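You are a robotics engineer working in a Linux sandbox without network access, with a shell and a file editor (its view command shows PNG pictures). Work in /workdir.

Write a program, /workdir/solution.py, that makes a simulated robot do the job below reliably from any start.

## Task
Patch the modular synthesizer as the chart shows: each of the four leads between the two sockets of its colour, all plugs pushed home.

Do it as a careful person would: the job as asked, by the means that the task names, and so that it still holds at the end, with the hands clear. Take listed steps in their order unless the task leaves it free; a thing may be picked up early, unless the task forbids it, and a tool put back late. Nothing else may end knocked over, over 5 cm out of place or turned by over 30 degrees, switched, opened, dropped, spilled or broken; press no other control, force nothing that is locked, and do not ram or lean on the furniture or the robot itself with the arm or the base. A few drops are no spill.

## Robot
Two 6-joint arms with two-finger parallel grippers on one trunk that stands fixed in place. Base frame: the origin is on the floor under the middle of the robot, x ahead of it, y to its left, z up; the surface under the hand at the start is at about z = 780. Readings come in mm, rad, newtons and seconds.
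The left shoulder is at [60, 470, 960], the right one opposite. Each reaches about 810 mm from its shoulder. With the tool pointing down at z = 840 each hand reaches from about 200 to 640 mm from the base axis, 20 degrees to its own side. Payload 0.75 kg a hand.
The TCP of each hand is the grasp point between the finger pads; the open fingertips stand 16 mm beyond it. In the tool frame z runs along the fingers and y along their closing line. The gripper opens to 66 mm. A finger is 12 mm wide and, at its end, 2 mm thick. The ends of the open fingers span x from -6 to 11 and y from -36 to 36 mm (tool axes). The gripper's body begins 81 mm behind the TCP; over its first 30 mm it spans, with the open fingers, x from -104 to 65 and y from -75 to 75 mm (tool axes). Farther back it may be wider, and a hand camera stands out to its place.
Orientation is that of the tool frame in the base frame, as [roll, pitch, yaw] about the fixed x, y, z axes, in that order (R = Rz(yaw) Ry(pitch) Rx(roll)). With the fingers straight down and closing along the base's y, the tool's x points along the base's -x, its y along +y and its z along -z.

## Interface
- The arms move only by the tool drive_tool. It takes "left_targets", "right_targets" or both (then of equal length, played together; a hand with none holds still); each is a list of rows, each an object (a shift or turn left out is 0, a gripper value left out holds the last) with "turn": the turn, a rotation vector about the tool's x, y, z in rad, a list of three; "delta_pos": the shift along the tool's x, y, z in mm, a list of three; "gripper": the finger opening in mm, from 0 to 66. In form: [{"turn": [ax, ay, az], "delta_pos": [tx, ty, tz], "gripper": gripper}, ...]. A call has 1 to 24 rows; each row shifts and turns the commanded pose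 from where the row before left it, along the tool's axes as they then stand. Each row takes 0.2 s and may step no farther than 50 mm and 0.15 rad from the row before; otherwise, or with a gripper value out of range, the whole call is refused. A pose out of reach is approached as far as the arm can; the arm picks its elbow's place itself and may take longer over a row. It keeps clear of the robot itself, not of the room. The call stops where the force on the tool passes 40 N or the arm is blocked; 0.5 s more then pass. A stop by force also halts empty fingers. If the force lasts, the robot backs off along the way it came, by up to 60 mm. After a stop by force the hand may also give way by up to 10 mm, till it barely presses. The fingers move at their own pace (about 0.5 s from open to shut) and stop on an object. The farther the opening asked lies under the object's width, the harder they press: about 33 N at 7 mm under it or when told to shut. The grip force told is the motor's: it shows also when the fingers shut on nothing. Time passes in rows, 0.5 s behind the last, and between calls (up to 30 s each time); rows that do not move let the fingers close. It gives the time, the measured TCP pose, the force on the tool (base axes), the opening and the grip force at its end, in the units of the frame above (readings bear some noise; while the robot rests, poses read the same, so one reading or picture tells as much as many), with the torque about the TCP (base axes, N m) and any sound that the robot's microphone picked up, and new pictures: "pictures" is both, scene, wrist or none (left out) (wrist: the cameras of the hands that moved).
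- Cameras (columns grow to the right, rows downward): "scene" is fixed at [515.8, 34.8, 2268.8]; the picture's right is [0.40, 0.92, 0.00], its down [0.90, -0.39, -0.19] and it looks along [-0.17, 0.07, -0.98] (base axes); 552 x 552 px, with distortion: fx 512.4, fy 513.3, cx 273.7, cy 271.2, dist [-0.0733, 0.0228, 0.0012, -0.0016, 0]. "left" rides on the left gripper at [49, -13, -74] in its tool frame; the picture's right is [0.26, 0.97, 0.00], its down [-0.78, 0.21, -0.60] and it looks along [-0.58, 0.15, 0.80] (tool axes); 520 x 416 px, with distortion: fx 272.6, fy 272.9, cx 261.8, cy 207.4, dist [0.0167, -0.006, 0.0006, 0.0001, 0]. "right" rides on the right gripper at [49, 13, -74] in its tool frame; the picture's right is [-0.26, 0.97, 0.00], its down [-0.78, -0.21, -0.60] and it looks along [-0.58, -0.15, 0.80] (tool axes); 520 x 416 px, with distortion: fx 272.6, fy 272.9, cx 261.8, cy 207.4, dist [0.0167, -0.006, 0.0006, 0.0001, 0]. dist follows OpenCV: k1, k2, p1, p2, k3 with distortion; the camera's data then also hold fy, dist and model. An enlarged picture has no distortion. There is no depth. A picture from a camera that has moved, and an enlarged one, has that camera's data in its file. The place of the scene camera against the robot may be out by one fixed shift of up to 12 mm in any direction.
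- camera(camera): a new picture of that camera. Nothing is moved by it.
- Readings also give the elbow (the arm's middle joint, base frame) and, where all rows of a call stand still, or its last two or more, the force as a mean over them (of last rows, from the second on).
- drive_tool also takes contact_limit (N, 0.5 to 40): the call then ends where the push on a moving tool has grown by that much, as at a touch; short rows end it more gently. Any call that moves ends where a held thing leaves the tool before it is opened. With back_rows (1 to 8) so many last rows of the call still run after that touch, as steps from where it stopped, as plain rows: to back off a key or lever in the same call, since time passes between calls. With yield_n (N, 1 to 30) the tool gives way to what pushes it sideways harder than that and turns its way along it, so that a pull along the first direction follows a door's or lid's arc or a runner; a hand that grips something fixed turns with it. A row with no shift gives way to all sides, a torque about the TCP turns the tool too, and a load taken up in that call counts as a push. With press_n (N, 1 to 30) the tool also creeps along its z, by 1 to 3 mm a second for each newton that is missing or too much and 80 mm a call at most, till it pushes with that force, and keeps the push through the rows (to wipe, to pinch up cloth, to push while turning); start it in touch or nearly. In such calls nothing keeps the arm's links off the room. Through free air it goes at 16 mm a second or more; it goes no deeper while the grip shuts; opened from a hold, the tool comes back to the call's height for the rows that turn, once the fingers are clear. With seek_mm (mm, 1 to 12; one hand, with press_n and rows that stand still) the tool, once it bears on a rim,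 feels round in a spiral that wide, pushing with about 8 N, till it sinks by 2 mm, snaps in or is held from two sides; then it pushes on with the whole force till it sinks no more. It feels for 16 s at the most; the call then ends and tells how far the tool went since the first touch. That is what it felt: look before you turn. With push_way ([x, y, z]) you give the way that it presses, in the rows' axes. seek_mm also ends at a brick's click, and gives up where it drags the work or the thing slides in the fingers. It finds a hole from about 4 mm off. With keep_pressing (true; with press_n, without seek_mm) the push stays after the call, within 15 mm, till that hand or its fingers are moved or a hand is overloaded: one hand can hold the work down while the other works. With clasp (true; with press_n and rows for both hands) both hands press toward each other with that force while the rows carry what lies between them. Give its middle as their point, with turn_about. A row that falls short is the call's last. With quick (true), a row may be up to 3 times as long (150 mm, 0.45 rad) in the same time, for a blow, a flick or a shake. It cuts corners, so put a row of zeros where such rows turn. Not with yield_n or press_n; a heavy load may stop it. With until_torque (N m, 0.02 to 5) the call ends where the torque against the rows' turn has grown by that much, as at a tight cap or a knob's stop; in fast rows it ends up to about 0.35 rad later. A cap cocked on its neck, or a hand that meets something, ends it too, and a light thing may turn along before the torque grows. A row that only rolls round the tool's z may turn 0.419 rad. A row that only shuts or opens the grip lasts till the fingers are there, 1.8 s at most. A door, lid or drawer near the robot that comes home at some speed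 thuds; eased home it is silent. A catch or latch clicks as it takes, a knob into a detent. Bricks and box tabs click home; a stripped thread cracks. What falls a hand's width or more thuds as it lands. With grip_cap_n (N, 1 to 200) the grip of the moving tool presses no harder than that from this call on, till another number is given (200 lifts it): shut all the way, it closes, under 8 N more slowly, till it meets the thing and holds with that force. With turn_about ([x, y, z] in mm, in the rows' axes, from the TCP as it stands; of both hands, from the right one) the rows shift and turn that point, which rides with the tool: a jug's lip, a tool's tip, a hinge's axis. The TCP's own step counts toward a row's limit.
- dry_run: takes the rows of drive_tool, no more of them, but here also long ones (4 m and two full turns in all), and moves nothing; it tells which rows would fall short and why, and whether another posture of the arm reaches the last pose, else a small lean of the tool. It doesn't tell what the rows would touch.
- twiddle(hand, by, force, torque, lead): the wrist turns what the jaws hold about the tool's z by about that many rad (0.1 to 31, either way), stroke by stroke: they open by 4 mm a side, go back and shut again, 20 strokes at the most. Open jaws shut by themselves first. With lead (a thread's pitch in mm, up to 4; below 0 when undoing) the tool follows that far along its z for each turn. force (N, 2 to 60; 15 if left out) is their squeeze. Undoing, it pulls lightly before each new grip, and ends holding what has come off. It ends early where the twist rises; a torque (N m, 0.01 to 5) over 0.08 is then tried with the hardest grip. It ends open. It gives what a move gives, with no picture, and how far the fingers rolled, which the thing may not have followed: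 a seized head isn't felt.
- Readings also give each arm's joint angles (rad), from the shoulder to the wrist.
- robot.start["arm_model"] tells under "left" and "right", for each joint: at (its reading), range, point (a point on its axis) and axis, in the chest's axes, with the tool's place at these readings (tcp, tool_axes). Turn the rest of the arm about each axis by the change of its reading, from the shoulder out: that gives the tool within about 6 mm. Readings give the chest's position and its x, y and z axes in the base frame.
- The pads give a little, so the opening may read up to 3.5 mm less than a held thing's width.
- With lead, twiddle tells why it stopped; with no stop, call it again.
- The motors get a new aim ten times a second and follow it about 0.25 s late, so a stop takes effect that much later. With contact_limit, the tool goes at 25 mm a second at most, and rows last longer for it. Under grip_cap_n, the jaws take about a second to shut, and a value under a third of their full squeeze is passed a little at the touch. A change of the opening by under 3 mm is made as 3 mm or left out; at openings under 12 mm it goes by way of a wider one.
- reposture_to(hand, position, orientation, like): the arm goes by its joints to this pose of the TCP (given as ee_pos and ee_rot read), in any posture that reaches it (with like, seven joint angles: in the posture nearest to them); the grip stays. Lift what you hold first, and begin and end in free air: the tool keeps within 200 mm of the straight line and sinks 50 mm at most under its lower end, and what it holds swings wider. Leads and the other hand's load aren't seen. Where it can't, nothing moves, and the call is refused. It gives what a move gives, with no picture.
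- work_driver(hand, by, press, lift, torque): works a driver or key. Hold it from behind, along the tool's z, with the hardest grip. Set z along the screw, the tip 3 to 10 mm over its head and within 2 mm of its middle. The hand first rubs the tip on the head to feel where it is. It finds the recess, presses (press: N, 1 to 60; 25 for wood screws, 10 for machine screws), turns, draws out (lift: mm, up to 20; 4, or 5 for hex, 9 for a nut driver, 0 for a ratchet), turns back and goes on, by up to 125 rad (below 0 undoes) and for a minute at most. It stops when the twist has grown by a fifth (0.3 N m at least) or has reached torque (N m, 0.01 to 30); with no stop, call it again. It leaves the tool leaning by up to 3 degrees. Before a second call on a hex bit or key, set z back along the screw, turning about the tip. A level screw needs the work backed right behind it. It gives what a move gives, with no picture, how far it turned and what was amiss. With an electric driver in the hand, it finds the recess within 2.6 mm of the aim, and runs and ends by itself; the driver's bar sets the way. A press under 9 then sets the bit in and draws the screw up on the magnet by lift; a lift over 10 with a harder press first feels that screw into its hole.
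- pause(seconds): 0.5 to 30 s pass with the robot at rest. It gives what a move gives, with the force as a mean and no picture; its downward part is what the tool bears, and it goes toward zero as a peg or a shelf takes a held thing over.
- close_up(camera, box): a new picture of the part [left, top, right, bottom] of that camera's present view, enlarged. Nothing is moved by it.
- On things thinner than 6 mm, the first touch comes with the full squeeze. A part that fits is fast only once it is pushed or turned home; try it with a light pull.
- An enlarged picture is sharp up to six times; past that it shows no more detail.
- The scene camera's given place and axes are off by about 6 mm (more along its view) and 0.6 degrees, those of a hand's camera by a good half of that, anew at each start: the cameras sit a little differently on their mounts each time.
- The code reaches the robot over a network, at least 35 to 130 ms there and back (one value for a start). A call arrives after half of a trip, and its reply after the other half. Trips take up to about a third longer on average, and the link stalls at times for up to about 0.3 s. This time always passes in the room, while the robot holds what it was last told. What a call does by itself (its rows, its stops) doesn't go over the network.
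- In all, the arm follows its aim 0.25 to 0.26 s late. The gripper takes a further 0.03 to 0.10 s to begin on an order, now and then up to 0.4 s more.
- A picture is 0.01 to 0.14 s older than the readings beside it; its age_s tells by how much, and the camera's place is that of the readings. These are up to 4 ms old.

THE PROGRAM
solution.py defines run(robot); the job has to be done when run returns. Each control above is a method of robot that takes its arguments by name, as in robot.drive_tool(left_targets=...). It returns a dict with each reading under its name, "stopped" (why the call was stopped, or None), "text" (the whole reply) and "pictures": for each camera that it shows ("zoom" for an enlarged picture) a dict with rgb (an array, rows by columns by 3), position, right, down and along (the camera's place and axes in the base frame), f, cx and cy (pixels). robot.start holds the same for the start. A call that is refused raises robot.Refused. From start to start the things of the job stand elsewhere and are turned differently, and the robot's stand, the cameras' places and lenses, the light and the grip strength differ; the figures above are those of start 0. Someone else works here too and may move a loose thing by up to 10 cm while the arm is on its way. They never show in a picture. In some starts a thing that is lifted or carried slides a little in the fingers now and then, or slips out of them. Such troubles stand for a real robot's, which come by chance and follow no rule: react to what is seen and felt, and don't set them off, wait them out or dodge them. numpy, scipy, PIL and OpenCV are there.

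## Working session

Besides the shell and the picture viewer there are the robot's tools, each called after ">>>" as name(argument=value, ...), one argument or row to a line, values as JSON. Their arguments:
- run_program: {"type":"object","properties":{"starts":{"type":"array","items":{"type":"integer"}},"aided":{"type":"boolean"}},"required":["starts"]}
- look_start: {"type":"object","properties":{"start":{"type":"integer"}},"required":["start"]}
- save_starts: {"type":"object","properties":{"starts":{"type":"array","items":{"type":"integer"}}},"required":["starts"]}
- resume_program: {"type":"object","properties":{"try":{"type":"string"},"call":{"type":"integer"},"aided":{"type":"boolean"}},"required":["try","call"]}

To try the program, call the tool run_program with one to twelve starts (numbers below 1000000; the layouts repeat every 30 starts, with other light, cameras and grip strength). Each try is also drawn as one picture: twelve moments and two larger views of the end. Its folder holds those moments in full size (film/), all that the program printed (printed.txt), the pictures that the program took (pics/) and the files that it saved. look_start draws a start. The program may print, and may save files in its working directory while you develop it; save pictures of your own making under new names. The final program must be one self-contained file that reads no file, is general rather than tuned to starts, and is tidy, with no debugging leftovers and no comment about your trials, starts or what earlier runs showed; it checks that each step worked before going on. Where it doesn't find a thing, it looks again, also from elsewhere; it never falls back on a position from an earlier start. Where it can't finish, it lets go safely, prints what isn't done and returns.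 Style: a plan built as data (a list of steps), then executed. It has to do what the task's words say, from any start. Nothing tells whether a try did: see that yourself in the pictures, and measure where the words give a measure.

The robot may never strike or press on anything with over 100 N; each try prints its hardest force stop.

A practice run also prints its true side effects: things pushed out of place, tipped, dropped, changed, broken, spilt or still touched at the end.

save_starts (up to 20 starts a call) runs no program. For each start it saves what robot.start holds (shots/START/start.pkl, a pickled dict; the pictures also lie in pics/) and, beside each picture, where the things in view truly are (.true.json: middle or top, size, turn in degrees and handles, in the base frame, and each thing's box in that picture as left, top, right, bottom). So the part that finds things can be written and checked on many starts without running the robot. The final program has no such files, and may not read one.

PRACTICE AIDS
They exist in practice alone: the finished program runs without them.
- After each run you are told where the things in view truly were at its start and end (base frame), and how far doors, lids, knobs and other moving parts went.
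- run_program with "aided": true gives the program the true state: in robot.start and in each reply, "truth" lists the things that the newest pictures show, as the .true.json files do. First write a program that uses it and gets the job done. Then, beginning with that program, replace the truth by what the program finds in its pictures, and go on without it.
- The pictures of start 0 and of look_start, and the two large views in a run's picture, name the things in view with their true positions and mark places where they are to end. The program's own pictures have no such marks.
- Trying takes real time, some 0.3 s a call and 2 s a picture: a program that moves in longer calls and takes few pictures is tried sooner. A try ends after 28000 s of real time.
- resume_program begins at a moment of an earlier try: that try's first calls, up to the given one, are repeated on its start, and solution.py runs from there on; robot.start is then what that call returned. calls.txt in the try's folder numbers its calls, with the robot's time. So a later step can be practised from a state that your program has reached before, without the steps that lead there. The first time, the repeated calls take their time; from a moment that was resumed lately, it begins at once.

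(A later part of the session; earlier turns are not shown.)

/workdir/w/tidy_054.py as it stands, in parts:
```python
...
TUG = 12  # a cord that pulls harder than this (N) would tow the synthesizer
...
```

>>> run_program(
  starts=[210,211,212,213,214,215,216,217,218,219,220,221],
)

```text
start 210: the program ran to its end; ended at 1156 s after 689 calls; force stops 0; side effects: none; picture: runs/054_start210/film.png
truly, at the start (base frame, mm): red patch lead middle [263.0, 360.0, 783.0]; red patch plug middle [289.0, 265.0, 785.0], turned -131.0 degrees; red patch plug middle [328.0, 286.0, 785.0], turned -134.0 degrees; green patch lead middle [407.0, 354.0, 783.0]; green patch plug middle [386.0, 257.0, 785.0], turned -163.0 degrees; green patch plug middle [430.0, 257.0, 785.0], turned -168.0 degrees; yellow patch lead middle [250.0, -332.0, 783.0]; yellow patch plug middle [251.0, -233.0, 785.0], turned 175.0 degrees; yellow patch plug middle [294.0, -243.0, 785.0], turned -147.0 degrees; blue patch lead middle [426.0, -301.0, 783.0]; blue patch plug middle [393.0, -207.0, 785.0], turned -163.0 degrees; blue patch plug middle [437.0, -202.0, 785.0], turned -154.0 degrees; output knob middle [412.0, -88.0, 838.0], turned to -0.0 degrees (shut -135.0, open 135.0); envelope knob middle [409.0, -29.0, 838.0], turned to -0.0 degrees (shut -135.0, open 135.0); wobble knob middle [400.0, 148.0, 838.0], turned to -0.0 degrees (shut -135.0, open 135.0); filter knob middle [406.0, 30.0, 838.0], turned to -0.0 degrees (shut -135.0, open 135.0)
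truly, at the end (base frame, mm): red patch lead middle [380.0, 72.0, 912.0]; red patch plug middle [324.0, 71.0, 842.0], turned 85.0 degrees; red patch plug middle [353.0, 41.0, 842.0], turned 179.0 degrees; green patch lead middle [374.0, 96.0, 916.0]; green patch plug middle [347.0, 159.0, 842.0], turned 128.0 degrees; green patch plug middle [323.0, 40.0, 842.0], turned -146.0 degrees; yellow patch lead middle [376.0, -30.0, 929.0]; yellow patch plug middle [359.0, -77.0, 842.0], turned 72.0 degrees; yellow patch plug middle [340.0, 12.0, 842.0], turned -10.0 degrees; blue patch lead middle [350.0, -80.0, 935.0]; blue patch plug middle [330.0, -47.0, 842.0], turned -23.0 degrees; wobble knob middle [400.0, 148.0, 838.0], turned to 0.0 degrees (shut -135.0, open 135.0); oscillator knob middle [403.0, 89.0, 838.0], turned to 0.0 degrees (shut -135.0, open 135.0); output knob middle [412.0, -88.0, 838.0], turned to 0.0 degrees (shut -135.0, open 135.0); modular synthesizer middle [366.0, 28.0, 806.0], turned -87.0 degrees; filter knob middle [406.0, 30.0, 838.0], turned to 0.0 degrees (shut -135.0, open 135.0)
truly, parts that move: output knob turns from -135 (shut) to 135 (open) degrees: -0 at the start, -0 to -0 on the way, 0 at the end; envelope knob turns from -135 (shut) to 135 (open) degrees: -0 at the start, -0 to -0 on the way, 0 at the end; wobble knob turns from -135 (shut) to 135 (open) degrees: -0 at the start, -0 to -0 on the way, 0 at the end; filter knob turns from -135 (shut) to 135 (open) degrees: -0 at the start, -0 to -0 on the way, 0 at the end; oscillator knob turns from -135 (shut) to 135 (open) degrees: -0 at the start, -0 to -0 on the way, 0 at the end; drums channel fader slides from 0 (shut) to 72 (open) mm: 0 at the start, 0 to 0 on the way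, 0 at the end; tape channel fader slides from 0 (shut) to 72 (open) mm: 0 at the start, 0 to 0 on the way, 0 at the end; spare channel fader slides from 0 (shut) to 72 (open) mm: 0 at the start, 0 to 0 on the way, 0 at the end
patch green filter sweep: stopped in row 3 (left hand): the held thing left the tool; the commanded pose is now the measured one
All four leads are patched, and all plugs were seen to be home.

start 211: the program ran to its end; ended at 1376 s after 856 calls; force stops 0; side effects: none; picture: runs/054_start211/film.png
truly, at the start (base frame, mm): red patch lead middle [382.0, 431.0, 783.0]; red patch plug middle [334.0, 344.0, 785.0], turned -175.0 degrees; red patch plug middle [377.0, 332.0, 785.0], turned -178.0 degrees; green patch lead middle [517.0, 417.0, 783.0]; green patch plug middle [459.0, 337.0, 785.0], turned 174.0 degrees; green patch plug middle [499.0, 320.0, 785.0], turned 168.0 degrees; yellow patch lead middle [337.0, -271.0, 783.0]; yellow patch plug middle [294.0, -182.0, 785.0], turned -159.0 degrees; yellow patch plug middle [337.0, -172.0, 785.0], turned -156.0 degrees; blue patch lead middle [490.0, -241.0, 783.0]; blue patch plug middle [438.0, -156.0, 785.0], turned -152.0 degrees; blue patch plug middle [480.0, -142.0, 785.0], turned -142.0 degrees; output knob middle [440.0, -41.0, 838.0], turned to -0.0 degrees (shut -135.0, open 135.0); envelope knob middle [443.0, 18.0, 838.0], turned to -0.0 degrees (shut -135.0, open 135.0); filter knob middle [445.0, 77.0, 838.0], turned to -0.0 degrees (shut -135.0, open 135.0); modular synthesizer middle [405.0, 79.0, 806.0], turned -93.0 degrees
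truly, at the end (base frame, mm): red patch lead middle [424.0, 127.0, 912.0]; red patch plug middle [367.0, 126.0, 842.0], turned 122.0 degrees; red patch plug middle [394.0, 94.0, 842.0], turned -179.0 degrees; green patch lead middle [382.0, 165.0, 926.0]; green patch plug middle [364.0, 95.0, 842.0], turned 173.0 degrees; green patch plug middle [399.0, 211.0, 842.0], turned -54.0 degrees; yellow patch lead middle [418.0, 26.0, 923.0]; yellow patch plug middle [389.0, -24.0, 842.0], turned 90.0 degrees; yellow patch plug middle [378.0, 65.0, 842.0], turned 13.0 degrees; blue patch lead middle [380.0, -25.0, 935.0]; blue patch plug middle [360.0, -51.0, 842.0], turned 50.0 degrees; blue patch plug middle [362.0, 8.0, 842.0], turned -12.0 degrees; wobble knob middle [451.0, 195.0, 838.0], turned to -0.0 degrees (shut -135.0, open 135.0); oscillator knob middle [448.0, 136.0, 838.0], turned to -0.0 degrees (shut -135.0, open 135.0); modular synthesizer middle [405.0, 79.0, 806.0], turned -93.0 degrees; filter knob middle [445.0, 77.0, 838.0], turned to -0.0 degrees (shut -135.0, open 135.0)
truly, parts that move: output knob turns from -135 (shut) to 135 (open) degrees: -0 at the start, -0 to -0 on the way, -0 at the end; envelope knob turns from -135 (shut) to 135 (open) degrees: -0 at the start, -0 to -0 on the way, -0 at the end; filter knob turns from -135 (shut) to 135 (open) degrees: -0 at the start, -0 to -0 on the way, -0 at the end; wobble knob turns from -135 (shut) to 135 (open) degrees: -0 at the start, -0 to -0 on the way, -0 at the end; oscillator knob turns from -135 (shut) to 135 (open) degrees: -0 at the start, -0 to -0 on the way, -0 at the end; drums channel fader slides from 0 (shut) to 72 (open) mm: 0 at the start, 0 to 0 on the way, 0 at the end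; tape channel fader slides from 0 (shut) to 72 (open) mm: 0 at the start, 0 to 0 on the way, 0 at the end; spare channel fader slides from 0 (shut) to 72 (open) mm: 0 at the start, 0 to 0 on the way, 0 at the end
All four leads are patched, and all plugs were seen to be home.

start 212: the program ran to its end; ended at 1128 s after 644 calls; force stops 0; side effects: none; picture: runs/054_start212/film.png
truly, at the start (base frame, mm): red patch lead middle [381.0, 191.0, 783.0]; red patch plug middle [362.0, 93.0, 785.0], turned -158.0 degrees; red patch plug middle [406.0, 95.0, 785.0], turned -161.0 degrees; green patch lead middle [467.0, 199.0, 783.0]; green patch plug middle [446.0, 102.0, 785.0], turned -163.0 degrees; green patch plug middle [490.0, 103.0, 785.0], turned -168.0 degrees; yellow patch lead middle [359.0, -480.0, 783.0]; yellow patch plug middle [311.0, -393.0, 785.0], turned -126.0 degrees; yellow patch plug middle [353.0, -381.0, 785.0], turned -153.0 degrees; blue patch lead middle [489.0, -459.0, 783.0]; blue patch plug middle [418.0, -390.0, 785.0], turned -70.0 degrees; blue patch plug middle [455.0, -366.0, 785.0], turned -128.0 degrees; wobble knob middle [461.0, -7.0, 838.0], turned to -0.0 degrees (shut -135.0, open 135.0); oscillator knob middle [467.0, -66.0, 838.0], turned to -0.0 degrees (shut -135.0, open 135.0); filter knob middle [473.0, -124.0, 838.0], turned to -0.0 degrees (shut -135.0, open 135.0); modular synthesizer middle [434.0, -129.0, 806.0], turned -84.0 degrees
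truly, at the end (base frame, mm): red patch lead middle [445.0, -83.0, 912.0]; red patch plug middle [389.0, -88.0, 842.0], turned 101.0 degrees; red patch plug middle [420.0, -116.0, 842.0], turned 156.0 degrees; green patch lead middle [427.0, -63.0, 927.0]; green patch plug middle [407.0, 1.0, 842.0], turned 114.0 degrees; green patch plug middle [390.0, -119.0, 842.0], turned 159.0 degrees; yellow patch lead middle [451.0, -187.0, 927.0]; yellow patch plug middle [433.0, -233.0, 842.0], turned 68.0 degrees; yellow patch plug middle [408.0, -146.0, 842.0], turned -35.0 degrees; blue patch lead middle [444.0, -230.0, 921.0]; blue patch plug middle [408.0, -264.0, 842.0], turned 113.0 degrees; blue patch plug middle [402.0, -206.0, 842.0], turned -24.0 degrees; patch chart middle [371.0, 453.0, 835.0], turned -92.0 degrees; modular synthesizer middle [434.0, -129.0, 806.0], turned -84.0 degrees; envelope knob middle [480.0, -183.0, 838.0], turned to 0.0 degrees (shut -135.0, open 135.0); filter knob middle [473.0, -124.0, 838.0], turned to 0.0 degrees (shut -135.0, open 135.0)
truly, parts that move: wobble knob turns from -135 (shut) to 135 (open) degrees: -0 at the start, -0 to -0 on the way, 0 at the end; oscillator knob turns from -135 (shut) to 135 (open) degrees: -0 at the start, -0 to -0 on the way, 0 at the end; filter knob turns from -135 (shut) to 135 (open) degrees: -0 at the start, -0 to -0 on the way, 0 at the end; envelope knob turns from -135 (shut) to 135 (open) degrees: -0 at the start, -0 to -0 on the way, 0 at the end; output knob turns from -135 (shut) to 135 (open) degrees: -0 at the start, -0 to -0 on the way, 0 at the end; step four button slides from 0 (shut) to 3 (open) mm: -0 at the start, -0 to -0 on the way, -0 at the end; step five button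 slides from 0 (shut) to 3 (open) mm: -0 at the start, -0 to -0 on the way, -0 at the end; step three button slides from 0 (shut) to 3 (open) mm: -0 at the start, -0 to -0 on the way, -0 at the end
All four leads are patched, and all plugs were seen to be home.

start 213: the program ran to its end; ended at 1270 s after 774 calls; force stops 0; side effects: none; picture: runs/054_start213/film.png
truly, at the start (base frame, mm): red patch lead middle [430.0, 213.0, 783.0]; red patch plug middle [426.0, 114.0, 785.0], turned -149.0 degrees; red patch plug middle [469.0, 123.0, 785.0], turned -152.0 degrees; green patch lead middle [531.0, 231.0, 783.0]; green patch plug middle [505.0, 136.0, 785.0], turned -166.0 degrees; green patch plug middle [548.0, 134.0, 785.0], turned -171.0 degrees; yellow patch lead middle [372.0, -464.0, 782.0]; yellow patch plug middle [409.0, -373.0, 785.0], turned -180.0 degrees; yellow patch plug middle [445.0, -398.0, 785.0], turned -41.0 degrees; blue patch lead middle [562.0, -465.0, 783.0]; blue patch plug middle [507.0, -383.0, 785.0], turned -149.0 degrees; blue patch plug middle [548.0, -367.0, 785.0], turned -140.0 degrees; output knob middle [521.0, -259.0, 838.0], turned to -0.0 degrees (shut -135.0, open 135.0); envelope knob middle [526.0, -200.0, 838.0], turned to -0.0 degrees (shut -135.0, open 135.0); wobble knob middle [541.0, -24.0, 838.0], turned to -0.0 degrees (shut -135.0, open 135.0); filter knob middle [531.0, -141.0, 838.0], turned to -0.0 degrees (shut -135.0, open 135.0)
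truly, at the end (base frame, mm): red patch lead middle [506.0, -94.0, 919.0]; red patch plug middle [455.0, -89.0, 842.0], turned 101.0 degrees; green patch lead middle [493.0, -69.0, 930.0]; green patch plug middle [491.0, -5.0, 842.0], turned 113.0 degrees; green patch plug middle [451.0, -120.0, 842.0], turned 146.0 degrees; yellow patch lead middle [494.0, -197.0, 929.0]; yellow patch plug middle [470.0, -240.0, 842.0], turned 51.0 degrees; yellow patch plug middle [463.0, -150.0, 842.0], turned -35.0 degrees; blue patch lead middle [452.0, -245.0, 936.0]; blue patch plug middle [440.0, -266.0, 842.0], turned -104.0 degrees; blue patch plug middle [445.0, -207.0, 842.0], turned -35.0 degrees
truly, parts that move: output knob turns from -135 (shut) to 135 (open) degrees: -0 at the start, -0 to -0 on the way, -0 at the end; envelope knob turns from -135 (shut) to 135 (open) degrees: -0 at the start, -0 to -0 on the way, -0 at the end; wobble knob turns from -135 (shut) to 135 (open) degrees: -0 at the start, -0 to -0 on the way, -0 at the end; filter knob turns from -135 (shut) to 135 (open) degrees: -0 at the start, -0 to -0 on the way, -0 at the end; oscillator knob turns from -135 (shut) to 135 (open) degrees: -0 at the start, -0 to -0 on the way, -0 at the end; step four button slides from 0 (shut) to 3 (open) mm: -0 at the start, -0 to -0 on the way, -0 at the end; step three button slides from 0 (shut) to 3 (open) mm: -0 at the start, -0 to -0 on the way, -0 at the end; step one button slides from 0 (shut) to 3 (open) mm: -0 at the start, -0 to -0 on the way, -0 at the end
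All four leads are patched, and all plugs were seen to be home.

start 214: the program ran to its end; ended at 1380 s after 795 calls; force stops 0; side effects: none; picture: runs/054_start214/film.png
truly, at the start (base frame, mm): red patch lead middle [260.0, 381.0, 783.0]; red patch plug middle [273.0, 283.0, 785.0], turned -139.0 degrees; red patch plug middle [314.0, 299.0, 785.0], turned -142.0 degrees; green patch lead middle [425.0, 415.0, 783.0]; green patch plug middle [399.0, 319.0, 785.0], turned -166.0 degrees; green patch plug middle [443.0, 317.0, 785.0], turned -171.0 degrees; yellow patch lead middle [331.0, -294.0, 783.0]; yellow patch plug middle [305.0, -198.0, 785.0], turned -163.0 degrees; yellow patch plug middle [349.0, -197.0, 785.0], turned -150.0 degrees; blue patch lead middle [426.0, -270.0, 783.0]; blue patch plug middle [412.0, -172.0, 785.0], turned -175.0 degrees; blue patch plug middle [456.0, -175.0, 785.0], turned -166.0 degrees; output knob middle [395.0, -56.0, 838.0], turned to -0.0 degrees (shut -135.0, open 135.0); envelope knob middle [399.0, 3.0, 838.0], turned to -0.0 degrees (shut -135.0, open 135.0); wobble knob middle [413.0, 179.0, 838.0], turned to -0.0 degrees (shut -135.0, open 135.0); filter knob middle [404.0, 62.0, 838.0], turned to -0.0 degrees (shut -135.0, open 135.0)
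truly, at the end (base frame, mm): red patch lead middle [380.0, 111.0, 918.0]; red patch plug middle [328.0, 113.0, 842.0], turned 101.0 degrees; red patch plug middle [353.0, 79.0, 842.0], turned -148.0 degrees; green patch lead middle [378.0, 134.0, 919.0]; green patch plug middle [362.0, 197.0, 842.0], turned 138.0 degrees; green patch plug middle [323.0, 82.0, 842.0], turned -147.0 degrees; yellow patch lead middle [371.0, 8.0, 927.0]; yellow patch plug middle [344.0, -38.0, 842.0], turned 60.0 degrees; yellow patch plug middle [336.0, 52.0, 842.0], turned -2.0 degrees; blue patch lead middle [329.0, -45.0, 935.0]; blue patch plug middle [314.0, -64.0, 842.0], turned -96.0 degrees; blue patch plug middle [318.0, -5.0, 842.0], turned -15.0 degrees; wobble knob middle [413.0, 179.0, 838.0], turned to 0.0 degrees (shut -135.0, open 135.0); oscillator knob middle [408.0, 120.0, 838.0], turned to 0.0 degrees (shut -135.0, open 135.0); modular synthesizer middle [364.0, 65.0, 806.0], turned -94.0 degrees; output knob middle [395.0, -56.0, 838.0], turned to 0.0 degrees (shut -135.0, open 135.0)
truly, parts that move: output knob turns from -135 (shut) to 135 (open) degrees: -0 at the start, -0 to -0 on the way, 0 at the end; envelope knob turns from -135 (shut) to 135 (open) degrees: -0 at the start, -0 to -0 on the way, 0 at the end; wobble knob turns from -135 (shut) to 135 (open) degrees: -0 at the start, -0 to -0 on the way, 0 at the end; filter knob turns from -135 (shut) to 135 (open) degrees: -0 at the start, -0 to -0 on the way, 0 at the end; oscillator knob turns from -135 (shut) to 135 (open) degrees: -0 at the start, -0 to -0 on the way, 0 at the end; tape channel fader slides from 0 (shut) to 72 (open) mm: 0 at the start, 0 to 0 on the way, 0 at the end; step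 one button slides from 0 (shut) to 3 (open) mm: -0 at the start, -0 to -0 on the way, -0 at the end; step two button slides from 0 (shut) to 3 (open) mm: -0 at the start, -0 to -0 on the way, -0 at the end
patch blue output level: the blue lead is not in the fingers
All four leads are patched, and all plugs were seen to be home.

start 215: the program ran to its end; ended at 1355 s after 744 calls; force stops 0; side effects: none; picture: runs/054_start215/film.png
truly, at the start (base frame, mm): red patch lead middle [467.0, 266.0, 783.0]; red patch plug middle [452.0, 168.0, 785.0], turned -167.0 degrees; red patch plug middle [496.0, 172.0, 785.0], turned -132.0 degrees; green patch lead middle [567.0, 249.0, 783.0]; green patch plug middle [573.0, 150.0, 785.0], turned -148.0 degrees; green patch plug middle [615.0, 163.0, 785.0], turned -154.0 degrees; yellow patch lead middle [483.0, -425.0, 783.0]; yellow patch plug middle [449.0, -333.0, 785.0], turned -164.0 degrees; yellow patch plug middle [492.0, -327.0, 785.0], turned -162.0 degrees; blue patch lead middle [557.0, -390.0, 783.0]; blue patch plug middle [557.0, -291.0, 785.0], turned 177.0 degrees; blue patch plug middle [600.0, -301.0, 785.0], turned -174.0 degrees; modular synthesizer middle [530.0, -76.0, 806.0], turned -79.0 degrees; envelope knob middle [580.0, -127.0, 838.0], turned to -0.0 degrees (shut -135.0, open 135.0); wobble knob middle [548.0, 47.0, 838.0], turned to -0.0 degrees (shut -135.0, open 135.0); filter knob middle [569.0, -69.0, 838.0], turned to -0.0 degrees (shut -135.0, open 135.0)
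truly, at the end (base frame, mm): red patch lead middle [540.0, -30.0, 909.0]; red patch plug middle [483.0, -39.0, 842.0], turned 107.0 degrees; red patch plug middle [516.0, -64.0, 842.0], turned 155.0 degrees; green patch lead middle [506.0, -6.0, 932.0]; green patch plug middle [494.0, 52.0, 842.0], turned 158.0 degrees; green patch plug middle [486.0, -70.0, 842.0], turned 167.0 degrees; yellow patch lead middle [549.0, -133.0, 929.0]; yellow patch plug middle [537.0, -180.0, 842.0], turned 79.0 degrees; yellow patch plug middle [506.0, -96.0, 842.0], turned -24.0 degrees; blue patch lead middle [477.0, -196.0, 922.0]; blue patch plug middle [515.0, -213.0, 842.0], turned -29.0 degrees; blue patch plug middle [504.0, -155.0, 842.0], turned -14.0 degrees
truly, parts that move: envelope knob turns from -135 (shut) to 135 (open) degrees: -0 at the start, -0 to -0 on the way, 0 at the end; wobble knob turns from -135 (shut) to 135 (open) degrees: -0 at the start, -0 to -0 on the way, 0 at the end; filter knob turns from -135 (shut) to 135 (open) degrees: -0 at the start, -0 to -0 on the way, 0 at the end; output knob turns from -135 (shut) to 135 (open) degrees: -0 at the start, -0 to -0 on the way, 0 at the end; oscillator knob turns from -135 (shut) to 135 (open) degrees: -0 at the start, -0 to -0 on the way, 0 at the end; step four button slides from 0 (shut) to 3 (open) mm: -0 at the start, -0 to -0 on the way, -0 at the end; step three button slides from 0 (shut) to 3 (open) mm: -0 at the start, -0 to -0 on the way, -0 at the end; mic channel fader slides from 0 (shut) to 72 (open) mm: 0 at the start, 0 to 0 on the way, 0 at the end
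All four leads are patched, and all plugs were seen to be home.

start 216: the program ran to its end; ended at 1144 s after 660 calls; force stops 0; side effects: none; picture: runs/054_start216/film.png
truly, at the start (base frame, mm): red patch lead middle [422.0, 244.0, 784.0]; red patch plug middle [394.0, 151.0, 785.0], turned 176.0 degrees; red patch plug middle [436.0, 145.0, 785.0], turned 179.0 degrees; green patch lead middle [484.0, 254.0, 783.0]; green patch plug middle [493.0, 156.0, 785.0], turned -153.0 degrees; green patch plug middle [534.0, 168.0, 785.0], turned -162.0 degrees; yellow patch lead middle [463.0, -389.0, 783.0]; yellow patch plug middle [405.0, -309.0, 785.0], turned -149.0 degrees; yellow patch plug middle [446.0, -292.0, 785.0], turned -147.0 degrees; blue patch lead middle [548.0, -412.0, 783.0]; blue patch plug middle [501.0, -325.0, 785.0], turned -154.0 degrees; blue patch plug middle [543.0, -313.0, 785.0], turned -145.0 degrees; wobble knob middle [525.0, 46.0, 838.0], turned to -0.0 degrees (shut -135.0, open 135.0); oscillator knob middle [527.0, -13.0, 838.0], turned to -0.0 degrees (shut -135.0, open 135.0); filter knob middle [528.0, -72.0, 838.0], turned to -0.0 degrees (shut -135.0, open 135.0); modular synthesizer middle [488.0, -73.0, 806.0], turned -89.0 degrees
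truly, at the end (base frame, mm): red patch lead middle [503.0, -25.0, 911.0]; red patch plug middle [447.0, -29.0, 842.0], turned 104.0 degrees; red patch plug middle [476.0, -59.0, 842.0], turned 168.0 degrees; green patch lead middle [481.0, -3.0, 930.0]; green patch plug middle [473.0, 58.0, 842.0], turned 127.0 degrees; green patch plug middle [446.0, -60.0, 842.0], turned 169.0 degrees; yellow patch lead middle [498.0, -133.0, 929.0]; yellow patch plug middle [479.0, -177.0, 842.0], turned 52.0 degrees; blue patch lead middle [472.0, -179.0, 934.0]; blue patch plug middle [452.0, -206.0, 842.0], turned 82.0 degrees; blue patch plug middle [450.0, -147.0, 842.0], turned -24.0 degrees
truly, parts that move: wobble knob turns from -135 (shut) to 135 (open) degrees: -0 at the start, -0 to -0 on the way, -0 at the end; oscillator knob turns from -135 (shut) to 135 (open) degrees: -0 at the start, -0 to -0 on the way, -0 at the end; filter knob turns from -135 (shut) to 135 (open) degrees: -0 at the start, -0 to -0 on the way, -0 at the end; output knob turns from -135 (shut) to 135 (open) degrees: -0 at the start, -0 to -0 on the way, -0 at the end; envelope knob turns from -135 (shut) to 135 (open) degrees: -0 at the start, -0 to -0 on the way, -0 at the end; step four button slides from 0 (shut) to 3 (open) mm: -0 at the start, -0 to -0 on the way, -0 at the end; step five button slides from 0 (shut) to 3 (open) mm: -0 at the start, -0 to -0 on the way, -0 at the end; step three button slides from 0 (shut) to 3 (open) mm: -0 at the start, -0 to -0 on the way, -0 at the end
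All four leads are patched, and all plugs were seen to be home.

start 217: the program ran to its end; ended at 1306 s after 687 calls; force stops 0; side effects: none; picture: runs/054_start217/film.png
truly, at the start (base frame, mm): red patch lead middle [256.0, 209.0, 783.0]; red patch plug middle [247.0, 111.0, 785.0], turned -152.0 degrees; red patch plug middle [290.0, 117.0, 785.0], turned -155.0 degrees; green patch lead middle [400.0, 184.0, 783.0]; green patch plug middle [365.0, 91.0, 785.0], turned -171.0 degrees; green patch plug middle [409.0, 85.0, 785.0], turned -176.0 degrees; yellow patch lead middle [316.0, -459.0, 783.0]; yellow patch plug middle [272.0, -371.0, 785.0], turned -158.0 degrees; yellow patch plug middle [315.0, -360.0, 785.0], turned -156.0 degrees; blue patch lead middle [390.0, -435.0, 783.0]; blue patch plug middle [366.0, -339.0, 785.0], turned -169.0 degrees; blue patch plug middle [410.0, -338.0, 785.0], turned -160.0 degrees; wobble knob middle [388.0, -6.0, 838.0], turned to -0.0 degrees (shut -135.0, open 135.0); oscillator knob middle [392.0, -65.0, 838.0], turned to -0.0 degrees (shut -135.0, open 135.0); filter knob middle [396.0, -123.0, 838.0], turned to -0.0 degrees (shut -135.0, open 135.0); output knob middle [404.0, -241.0, 838.0], turned to -0.0 degrees (shut -135.0, open 135.0)
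truly, at the end (base frame, mm): red patch lead middle [371.0, -78.0, 906.0]; red patch plug middle [313.0, -84.0, 842.0], turned 87.0 degrees; red patch plug middle [343.0, -113.0, 842.0], turned 157.0 degrees; green patch lead middle [352.0, -60.0, 927.0]; green patch plug middle [335.0, 4.0, 842.0], turned 130.0 degrees; green patch plug middle [313.0, -115.0, 842.0], turned 157.0 degrees; yellow patch lead middle [371.0, -185.0, 928.0]; yellow patch plug middle [352.0, -231.0, 842.0], turned 54.0 degrees; yellow patch plug middle [330.0, -143.0, 842.0], turned -34.0 degrees; blue patch lead middle [329.0, -236.0, 937.0]; blue patch plug middle [326.0, -261.0, 842.0], turned -82.0 degrees; blue patch plug middle [321.0, -202.0, 842.0], turned -35.0 degrees
truly, parts that move: wobble knob turns from -135 (shut) to 135 (open) degrees: -0 at the start, -0 to -0 on the way, -0 at the end; oscillator knob turns from -135 (shut) to 135 (open) degrees: -0 at the start, -0 to -0 on the way, -0 at the end; filter knob turns from -135 (shut) to 135 (open) degrees: -0 at the start, -0 to -0 on the way, -0 at the end; output knob turns from -135 (shut) to 135 (open) degrees: -0 at the start, -0 to -0 on the way, -0 at the end; keys channel fader slides from 0 (shut) to 72 (open) mm: 0 at the start, 0 to 0 on the way, 0 at the end; tape channel fader slides from 0 (shut) to 72 (open) mm: 0 at the start, 0 to 0 on the way, 0 at the end; guitar channel fader slides from 0 (shut) to 72 (open) mm: 0 at the start, 0 to 0 on the way, 0 at the end; step three button slides from 0 (shut) to 3 (open) mm: -0 at the start, -0 to -0 on the way, -0 at the end
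patch blue output level: the blue lead is not in the fingers
All four leads are patched, and all plugs were seen to be home.

start 218: the program ran to its end; ended at 1163 s after 650 calls; force stops 0; side effects: none; picture: runs/054_start218/film.png
truly, at the start (base frame, mm): red patch lead middle [477.0, 245.0, 783.0]; red patch plug middle [445.0, 152.0, 785.0], turned -166.0 degrees; red patch plug middle [489.0, 147.0, 785.0], turned -168.0 degrees; green patch lead middle [627.0, 215.0, 783.0]; green patch plug middle [555.0, 147.0, 785.0], turned 159.0 degrees; green patch plug middle [592.0, 123.0, 785.0], turned -73.0 degrees; yellow patch lead middle [415.0, -427.0, 783.0]; yellow patch plug middle [434.0, -330.0, 785.0], turned 164.0 degrees; yellow patch plug middle [474.0, -348.0, 785.0], turned 175.0 degrees; blue patch lead middle [572.0, -428.0, 783.0]; blue patch plug middle [525.0, -340.0, 785.0], turned -120.0 degrees; blue patch plug middle [567.0, -329.0, 785.0], turned -146.0 degrees; wobble knob middle [577.0, 31.0, 838.0], turned to -0.0 degrees (shut -135.0, open 135.0); oscillator knob middle [573.0, -28.0, 838.0], turned to -0.0 degrees (shut -135.0, open 135.0); modular synthesizer middle [530.0, -84.0, 806.0], turned -93.0 degrees; filter knob middle [570.0, -87.0, 838.0], turned to -0.0 degrees (shut -135.0, open 135.0)
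truly, at the end (base frame, mm): red patch lead middle [556.0, -37.0, 892.0]; red patch plug middle [493.0, -37.0, 842.0], turned 101.0 degrees; red patch plug middle [519.0, -70.0, 842.0], turned 156.0 degrees; green patch lead middle [502.0, 13.0, 878.0]; green patch plug middle [489.0, -68.0, 842.0], turned 115.0 degrees; green patch plug middle [526.0, 48.0, 842.0], turned -96.0 degrees; yellow patch lead middle [533.0, -144.0, 930.0]; yellow patch plug middle [512.0, -187.0, 842.0], turned 59.0 degrees; yellow patch plug middle [502.0, -98.0, 842.0], turned -24.0 degrees; blue patch lead middle [518.0, -186.0, 926.0]; blue patch plug middle [482.0, -214.0, 842.0], turned 105.0 degrees; blue patch plug middle [486.0, -155.0, 842.0], turned -27.0 degrees
truly, parts that move: wobble knob turns from -135 (shut) to 135 (open) degrees: -0 at the start, -0 to -0 on the way, 0 at the end; oscillator knob turns from -135 (shut) to 135 (open) degrees: -0 at the start, -0 to -0 on the way, 0 at the end; filter knob turns from -135 (shut) to 135 (open) degrees: -0 at the start, -0 to -0 on the way, 0 at the end; output knob turns from -135 (shut) to 135 (open) degrees: -0 at the start, -0 to -0 on the way, 0 at the end; envelope knob turns from -135 (shut) to 135 (open) degrees: -0 at the start, -0 to -0 on the way, 0 at the end; step five button slides from 0 (shut) to 3 (open) mm: -0 at the start, -0 to -0 on the way, -0 at the end; step four button slides from 0 (shut) to 3 (open) mm: -0 at the start, -0 to -0 on the way, -0 at the end; tape channel fader slides from 0 (shut) to 72 (open) mm: 0 at the start, 0 to 0 on the way, 0 at the end
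All four leads are patched, and all plugs were seen to be home.

start 219: the program ran to its end; ended at 1454 s after 780 calls; force stops 0; side effects: none; picture: runs/054_start219/film.png
truly, at the start (base frame, mm): red patch lead middle [358.0, 276.0, 784.0]; red patch plug middle [304.0, 191.0, 785.0], turned 156.0 degrees; red patch plug middle [346.0, 179.0, 785.0], turned 162.0 degrees; green patch lead middle [419.0, 281.0, 784.0]; green patch plug middle [404.0, 188.0, 785.0], turned 10.0 degrees; green patch plug middle [448.0, 183.0, 785.0], turned 8.0 degrees; yellow patch lead middle [333.0, -371.0, 783.0]; yellow patch plug middle [298.0, -278.0, 785.0], turned -164.0 degrees; yellow patch plug middle [342.0, -272.0, 785.0], turned -161.0 degrees; blue patch lead middle [419.0, -371.0, 783.0]; blue patch plug middle [387.0, -278.0, 785.0], turned -164.0 degrees; blue patch plug middle [431.0, -273.0, 785.0], turned -155.0 degrees; wobble knob middle [371.0, 86.0, 838.0], turned to -0.0 degrees (shut -135.0, open 135.0); oscillator knob middle [371.0, 27.0, 838.0], turned to -0.0 degrees (shut -135.0, open 135.0); filter knob middle [372.0, -32.0, 838.0], turned to -0.0 degrees (shut -135.0, open 135.0); output knob middle [372.0, -150.0, 838.0], turned to -0.0 degrees (shut -135.0, open 135.0)
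truly, at the end (base frame, mm): red patch lead middle [355.0, 16.0, 895.0]; red patch plug middle [291.0, 12.0, 842.0], turned 94.0 degrees; red patch plug middle [319.0, -19.0, 842.0], turned 180.0 degrees; green patch lead middle [342.0, 31.0, 899.0]; green patch plug middle [289.0, -19.0, 842.0], turned 145.0 degrees; green patch plug middle [319.0, 99.0, 842.0], turned 84.0 degrees; yellow patch lead middle [346.0, -90.0, 925.0]; yellow patch plug middle [320.0, -136.0, 842.0], turned 63.0 degrees; yellow patch plug middle [305.0, -48.0, 842.0], turned -34.0 degrees; blue patch lead middle [333.0, -134.0, 919.0]; blue patch plug middle [292.0, -165.0, 842.0], turned 90.0 degrees; blue patch plug middle [292.0, -106.0, 842.0], turned -36.0 degrees
truly, parts that move: wobble knob turns from -135 (shut) to 135 (open) degrees: -0 at the start, -0 to -0 on the way, 0 at the end; oscillator knob turns from -135 (shut) to 135 (open) degrees: -0 at the start, -0 to -0 on the way, 0 at the end; filter knob turns from -135 (shut) to 135 (open) degrees: -0 at the start, -0 to -0 on the way, 0 at the end; output knob turns from -135 (shut) to 135 (open) degrees: -0 at the start, -0 to -0 on the way, 0 at the end; tape channel fader slides from 0 (shut) to 72 (open) mm: 0 at the start, 0 to 0 on the way, 0 at the end; keys channel fader slides from 0 (shut) to 72 (open) mm: 0 at the start, 0 to 0 on the way, 0 at the end; envelope knob turns from -135 (shut) to 135 (open) degrees: -0 at the start, -0 to -0 on the way, 0 at the end; spare channel fader slides from 0 (shut) to 72 (open) mm: 0 at the start, 0 to 0 on the way, 0 at the end
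All four leads are patched, and all plugs were seen to be home.

start 220: the program ran to its end; ended at 3373 s after 1627 calls; force stops 0; side effects: none; picture: runs/054_start220/film.png
truly, at the start (base frame, mm): red patch lead middle [374.0, 227.0, 783.0]; red patch plug middle [388.0, 129.0, 785.0], turned -138.0 degrees; red patch plug middle [429.0, 145.0, 785.0], turned -141.0 degrees; green patch lead middle [541.0, 214.0, 783.0]; green patch plug middle [487.0, 131.0, 785.0], turned 176.0 degrees; green patch plug middle [528.0, 116.0, 785.0], turned 171.0 degrees; yellow patch lead middle [356.0, -466.0, 783.0]; yellow patch plug middle [345.0, -368.0, 785.0], turned -178.0 degrees; yellow patch plug middle [388.0, -373.0, 785.0], turned -176.0 degrees; blue patch lead middle [490.0, -434.0, 783.0]; blue patch plug middle [495.0, -336.0, 785.0], turned 174.0 degrees; blue patch plug middle [537.0, -347.0, 785.0], turned -177.0 degrees; wobble knob middle [463.0, -10.0, 838.0], turned to -0.0 degrees (shut -135.0, open 135.0); output knob middle [457.0, -246.0, 838.0], turned to -0.0 degrees (shut -135.0, open 135.0); oscillator knob middle [461.0, -69.0, 838.0], turned to -0.0 degrees (shut -135.0, open 135.0); envelope knob middle [458.0, -187.0, 838.0], turned to -0.0 degrees (shut -135.0, open 135.0)
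truly, at the end (base frame, mm): red patch lead middle [435.0, -83.0, 914.0]; red patch plug middle [408.0, -113.0, 842.0], turned 154.0 degrees; green patch lead middle [417.0, -58.0, 930.0]; green patch plug middle [378.0, -112.0, 842.0], turned 155.0 degrees; yellow patch lead middle [428.0, -186.0, 928.0]; yellow patch plug middle [405.0, -231.0, 842.0], turned 59.0 degrees; yellow patch plug middle [392.0, -141.0, 842.0], turned -36.0 degrees; blue patch lead middle [332.0, -250.0, 782.0]; blue patch plug middle [311.0, -256.0, 621.0], turned -57.0 degrees; blue patch plug middle [378.0, -199.0, 842.0], turned -2.0 degrees; output knob middle [457.0, -246.0, 838.0], turned to -0.0 degrees (shut -135.0, open 135.0); envelope knob middle [458.0, -187.0, 838.0], turned to -0.0 degrees (shut -135.0, open 135.0); modular synthesizer middle [420.0, -127.0, 806.0], turned -92.0 degrees; filter knob middle [460.0, -128.0, 838.0], turned to -0.0 degrees (shut -135.0, open 135.0); oscillator knob middle [461.0, -69.0, 838.0], turned to -0.0 degrees (shut -135.0, open 135.0)
truly, parts that move: wobble knob turns from -135 (shut) to 135 (open) degrees: -0 at the start, -0 to -0 on the way, -0 at the end; output knob turns from -135 (shut) to 135 (open) degrees: -0 at the start, -0 to -0 on the way, -0 at the end; oscillator knob turns from -135 (shut) to 135 (open) degrees: -0 at the start, -0 to -0 on the way, -0 at the end; envelope knob turns from -135 (shut) to 135 (open) degrees: -0 at the start, -0 to -0 on the way, -0 at the end; filter knob turns from -135 (shut) to 135 (open) degrees: -0 at the start, -0 to -0 on the way, -0 at the end; spare channel fader slides from 0 (shut) to 72 (open) mm: 0 at the start, 0 to 0 on the way, 0 at the end; guitar channel fader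 slides from 0 (shut) to 72 (open) mm: 0 at the start, 0 to 0 on the way, 0 at the end; keys channel fader slides from 0 (shut) to 72 (open) mm: 0 at the start, 0 to 0 on the way, 0 at the end
patch blue output level: the blue lead is not in the fingers
patch blue output level: the blue plug cannot be taken as it lies
patch blue output level: the blue plug cannot be taken as it lies
patch blue output level: the blue plug cannot be taken as it lies
patch blue output level: the blue plug cannot be taken as it lies
patch blue output level: the blue plug cannot be taken as it lies
patch blue output level: the blue plug cannot be taken as it lies
patch blue output level: the blue plug cannot be taken as it lies
patch blue output level: the blue plug cannot be taken as it lies
patch blue output level: the blue plug cannot be taken as it lies
patch blue output level: the blue plug cannot be taken as it lies
patch blue output level: the blue plug cannot be taken as it lies
Not done: blue plug in output level

start 221: the program ran to its end; ended at 1113 s after 638 calls; force stops 0; side effects: none; picture: runs/054_start221/film.png
truly, at the start (base frame, mm): red patch lead middle [441.0, 309.0, 783.0]; red patch plug middle [376.0, 235.0, 785.0], turned 172.0 degrees; red patch plug middle [414.0, 214.0, 785.0], turned 169.0 degrees; green patch lead middle [547.0, 312.0, 783.0]; green patch plug middle [487.0, 233.0, 785.0], turned 172.0 degrees; green patch plug middle [527.0, 215.0, 785.0], turned 167.0 degrees; yellow patch lead middle [418.0, -339.0, 783.0]; yellow patch plug middle [349.0, -268.0, 785.0], turned -140.0 degrees; yellow patch plug middle [387.0, -245.0, 785.0], turned 21.0 degrees; blue patch lead middle [471.0, -397.0, 784.0]; blue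 patch plug middle [442.0, -302.0, 785.0], turned -92.0 degrees; blue patch plug middle [488.0, -299.0, 785.0], turned -172.0 degrees; output knob middle [474.0, -148.0, 838.0], turned to -0.0 degrees (shut -135.0, open 135.0); envelope knob middle [484.0, -90.0, 838.0], turned to -0.0 degrees (shut -135.0, open 135.0); filter knob middle [493.0, -32.0, 838.0], turned to -0.0 degrees (shut -135.0, open 135.0); modular synthesizer middle [453.0, -26.0, 806.0], turned -99.0 degrees
truly, at the end (base frame, mm): red patch lead middle [475.0, 18.0, 915.0]; red patch plug middle [421.0, 25.0, 842.0], turned 109.0 degrees; green patch lead middle [476.0, 40.0, 916.0]; green patch plug middle [463.0, 107.0, 842.0], turned 129.0 degrees; yellow patch lead middle [462.0, -83.0, 922.0]; yellow patch plug middle [425.0, -126.0, 842.0], turned 60.0 degrees; yellow patch plug middle [424.0, -36.0, 842.0], turned -24.0 degrees; blue patch lead middle [443.0, -124.0, 913.0]; blue patch plug middle [393.0, -150.0, 842.0], turned 96.0 degrees; blue patch plug middle [402.0, -91.0, 842.0], turned -24.0 degrees
truly, parts that move: output knob turns from -135 (shut) to 135 (open) degrees: -0 at the start, -0 to -0 on the way, 0 at the end; envelope knob turns from -135 (shut) to 135 (open) degrees: -0 at the start, -0 to -0 on the way, 0 at the end; filter knob turns from -135 (shut) to 135 (open) degrees: -0 at the start, -0 to -0 on the way, 0 at the end; wobble knob turns from -135 (shut) to 135 (open) degrees: -0 at the start, -0 to -0 on the way, 0 at the end; oscillator knob turns from -135 (shut) to 135 (open) degrees: -0 at the start, -0 to -0 on the way, 0 at the end; step four button slides from 0 (shut) to 3 (open) mm: -0 at the start, -0 to -0 on the way, -0 at the end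; step one button slides from 0 (shut) to 3 (open) mm: -0 at the start, -0 to -0 on the way, -0 at the end; cable test button slides from 0 (shut) to 3 (open) mm: -0 at the start, -0 to -0 on the way, -0 at the end
All four leads are patched, and all plugs were seen to be home.
```

```bash
cd /workdir
ls runs/054_start220/film; ls runs/054_start220/pics | wc -l; ls runs/054_start220/pics | grep -v json | tr '\n' ' ' | cut -c1-3000; echo; wc -l runs/054_start220/calls.txt
```

```text
00_0s.png
01_125s.png
02_241s.png
03_549s.png
04_871s.png
05_1267s.png
06_1633s.png
07_2074s.png
08_2468s.png
09_2768s.png
10_3114s.png
11_3373s.png
1464
000_left.png 000_right.png 000_scene.png 004_scene.png 005_zoom.png 006_zoom.png 007_zoom.png 008_scene.png 009_zoom.png 010_zoom.png 011_zoom.png 012_scene.png 014_left.png 018_left.png 022_left.png 026_left.png 031_right.png 035_right.png 039_right.png 043_right.png 047_scene.png 048_zoom.png 049_zoom.png 050_zoom.png 051_zoom.png 052_zoom.png 053_zoom.png 054_scene.png 055_zoom.png 056_zoom.png 059_zoom.png 060_zoom.png 064_zoom.png 065_zoom.png 070_zoom.png 073_zoom.png 085_zoom.png 086_zoom.png 087_zoom.png 088_zoom.png 090_zoom.png 091_zoom.png 092_zoom.png 093_zoom.png 1000_zoom.png 1003_zoom.png 1005_zoom.png 1007_zoom.png 1009_zoom.png 1011_zoom.png 1013_zoom.png 1015_zoom.png 1018_zoom.png 1021_zoom.png 1024_scene.png 1025_zoom.png 1026_zoom.png 1028_zoom.png 1030_zoom.png 1033_zoom.png 1036_zoom.png 1039_zoom.png 1040_zoom.png 1041_zoom.png 1044_zoom.png 1047_zoom.png 1050_zoom.png 1051_zoom.png 1054_zoom.png 1055_zoom.png 1058_zoom.png 1059_zoom.png 1062_zoom.png 1063_zoom.png 1066_zoom.png 1068_zoom.png 1069_zoom.png 1071_zoom.png 1072_zoom.png 1074_zoom.png 1075_zoom.png 1078_zoom.png 1079_zoom.png 1081_zoom.png 1083_zoom.png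 1085_zoom.png 1086_zoom.png 1089_zoom.png 1090_zoom.png 1092_zoom.png 1095_zoom.png 1097_zoom.png 1099_zoom.png 1101_zoom.png 1103_zoom.png 1105_zoom.png 1107_zoom.png 1110_zoom.png 1113_zoom.png 1116_scene.png 1117_zoom.png 1118_zoom.png 1120_zoom.png 1122_zoom.png 1125_zoom.png 1128_zoom.png 1131_zoom.png 1132_zoom.png 1133_zoom.png 1136_zoom.png 1139_zoom.png 1142_zoom.png 1143_zoom.png 1146_zoom.png 1147_zoom.png 1150_zoom.png 1151_zoom.png 1154_zoom.png 1155_zoom.png 1158_zoom.png 1160_zoom.png 1161_zoom.png 1163_zoom.png 1164_zoom.png 1166_zoom.png 1167_zoom.png 1169_zoom.png 1170_zoom.png 1172_zoom.png 1175_zoom.png 1177_zoom.png 117_zoom.png 1180_zoom.png 1182_zoom.png 1184_zoom.png 1186_zoom.png 1188_zoom.png 118_zoom.png 1190_zoom.png 1192_zoom.png 1195_zoom.png 1198_zoom.png 119_zoom.png 1201_scene.png 1202_zoom.png 1203_zoom.png 1205_zoom.png 1207_zoom.png 1210_zoom.png 1213_zoom.png 1216_zoom.png 1217_zoom.png 1218_zoom.png 1221_zoom.png 1224_zoom.png 1227_zoom.png 1228_zoom.png 122_scene.png 1231_zoom.png 1232_zoom.png 1235_zoom.png 1236_zoom.png 1239_zoom.png 123_zoom.png 1240_zoom.png 1243_zoom.png 1245_zoom.png 1246_zoom.png 1248_zoom.png 1249_zoom.png 124_zoom.png 1251_zoom.png 1252_zoom.png 1254_zoom.png 1255_zoom.png 1257_zoom.png 1259_zoom.png 1261_zoom.png 1265_zoom.png 1267_zoom.png 1269_zoom.png 126_zoom.png 1271_zoom.png 1273_zoom.png 1275_zoom.png 1277_zoom.png 127_zoom.png 1280_zoom.png 1283_zoom.png 1286_scene.png 1287_zoom.png 1288_zoom.png 1290_zoom.png 1292_zoom.png 1295_zoom.png 1298_zoom.png 1301_zoom.png 1302_zoom.png 1303_zoom.png 1304_zoom.png 1305_zoom.png 1306_zoom.png 1307_zoom.png 1308_zoom.png 1309_zoom.png 1310_zoom.png 1311_zoom.png 1313_zoom.png 1314_zoom.png 1315_zoom.png 1316_zoom.png 1317_zoom.png 1318_zoom.png 1319_zoom.png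 131_zoom.png 1322_zoom.png 1323_zoom.png

1627 runs/054_start220/calls.txt
```

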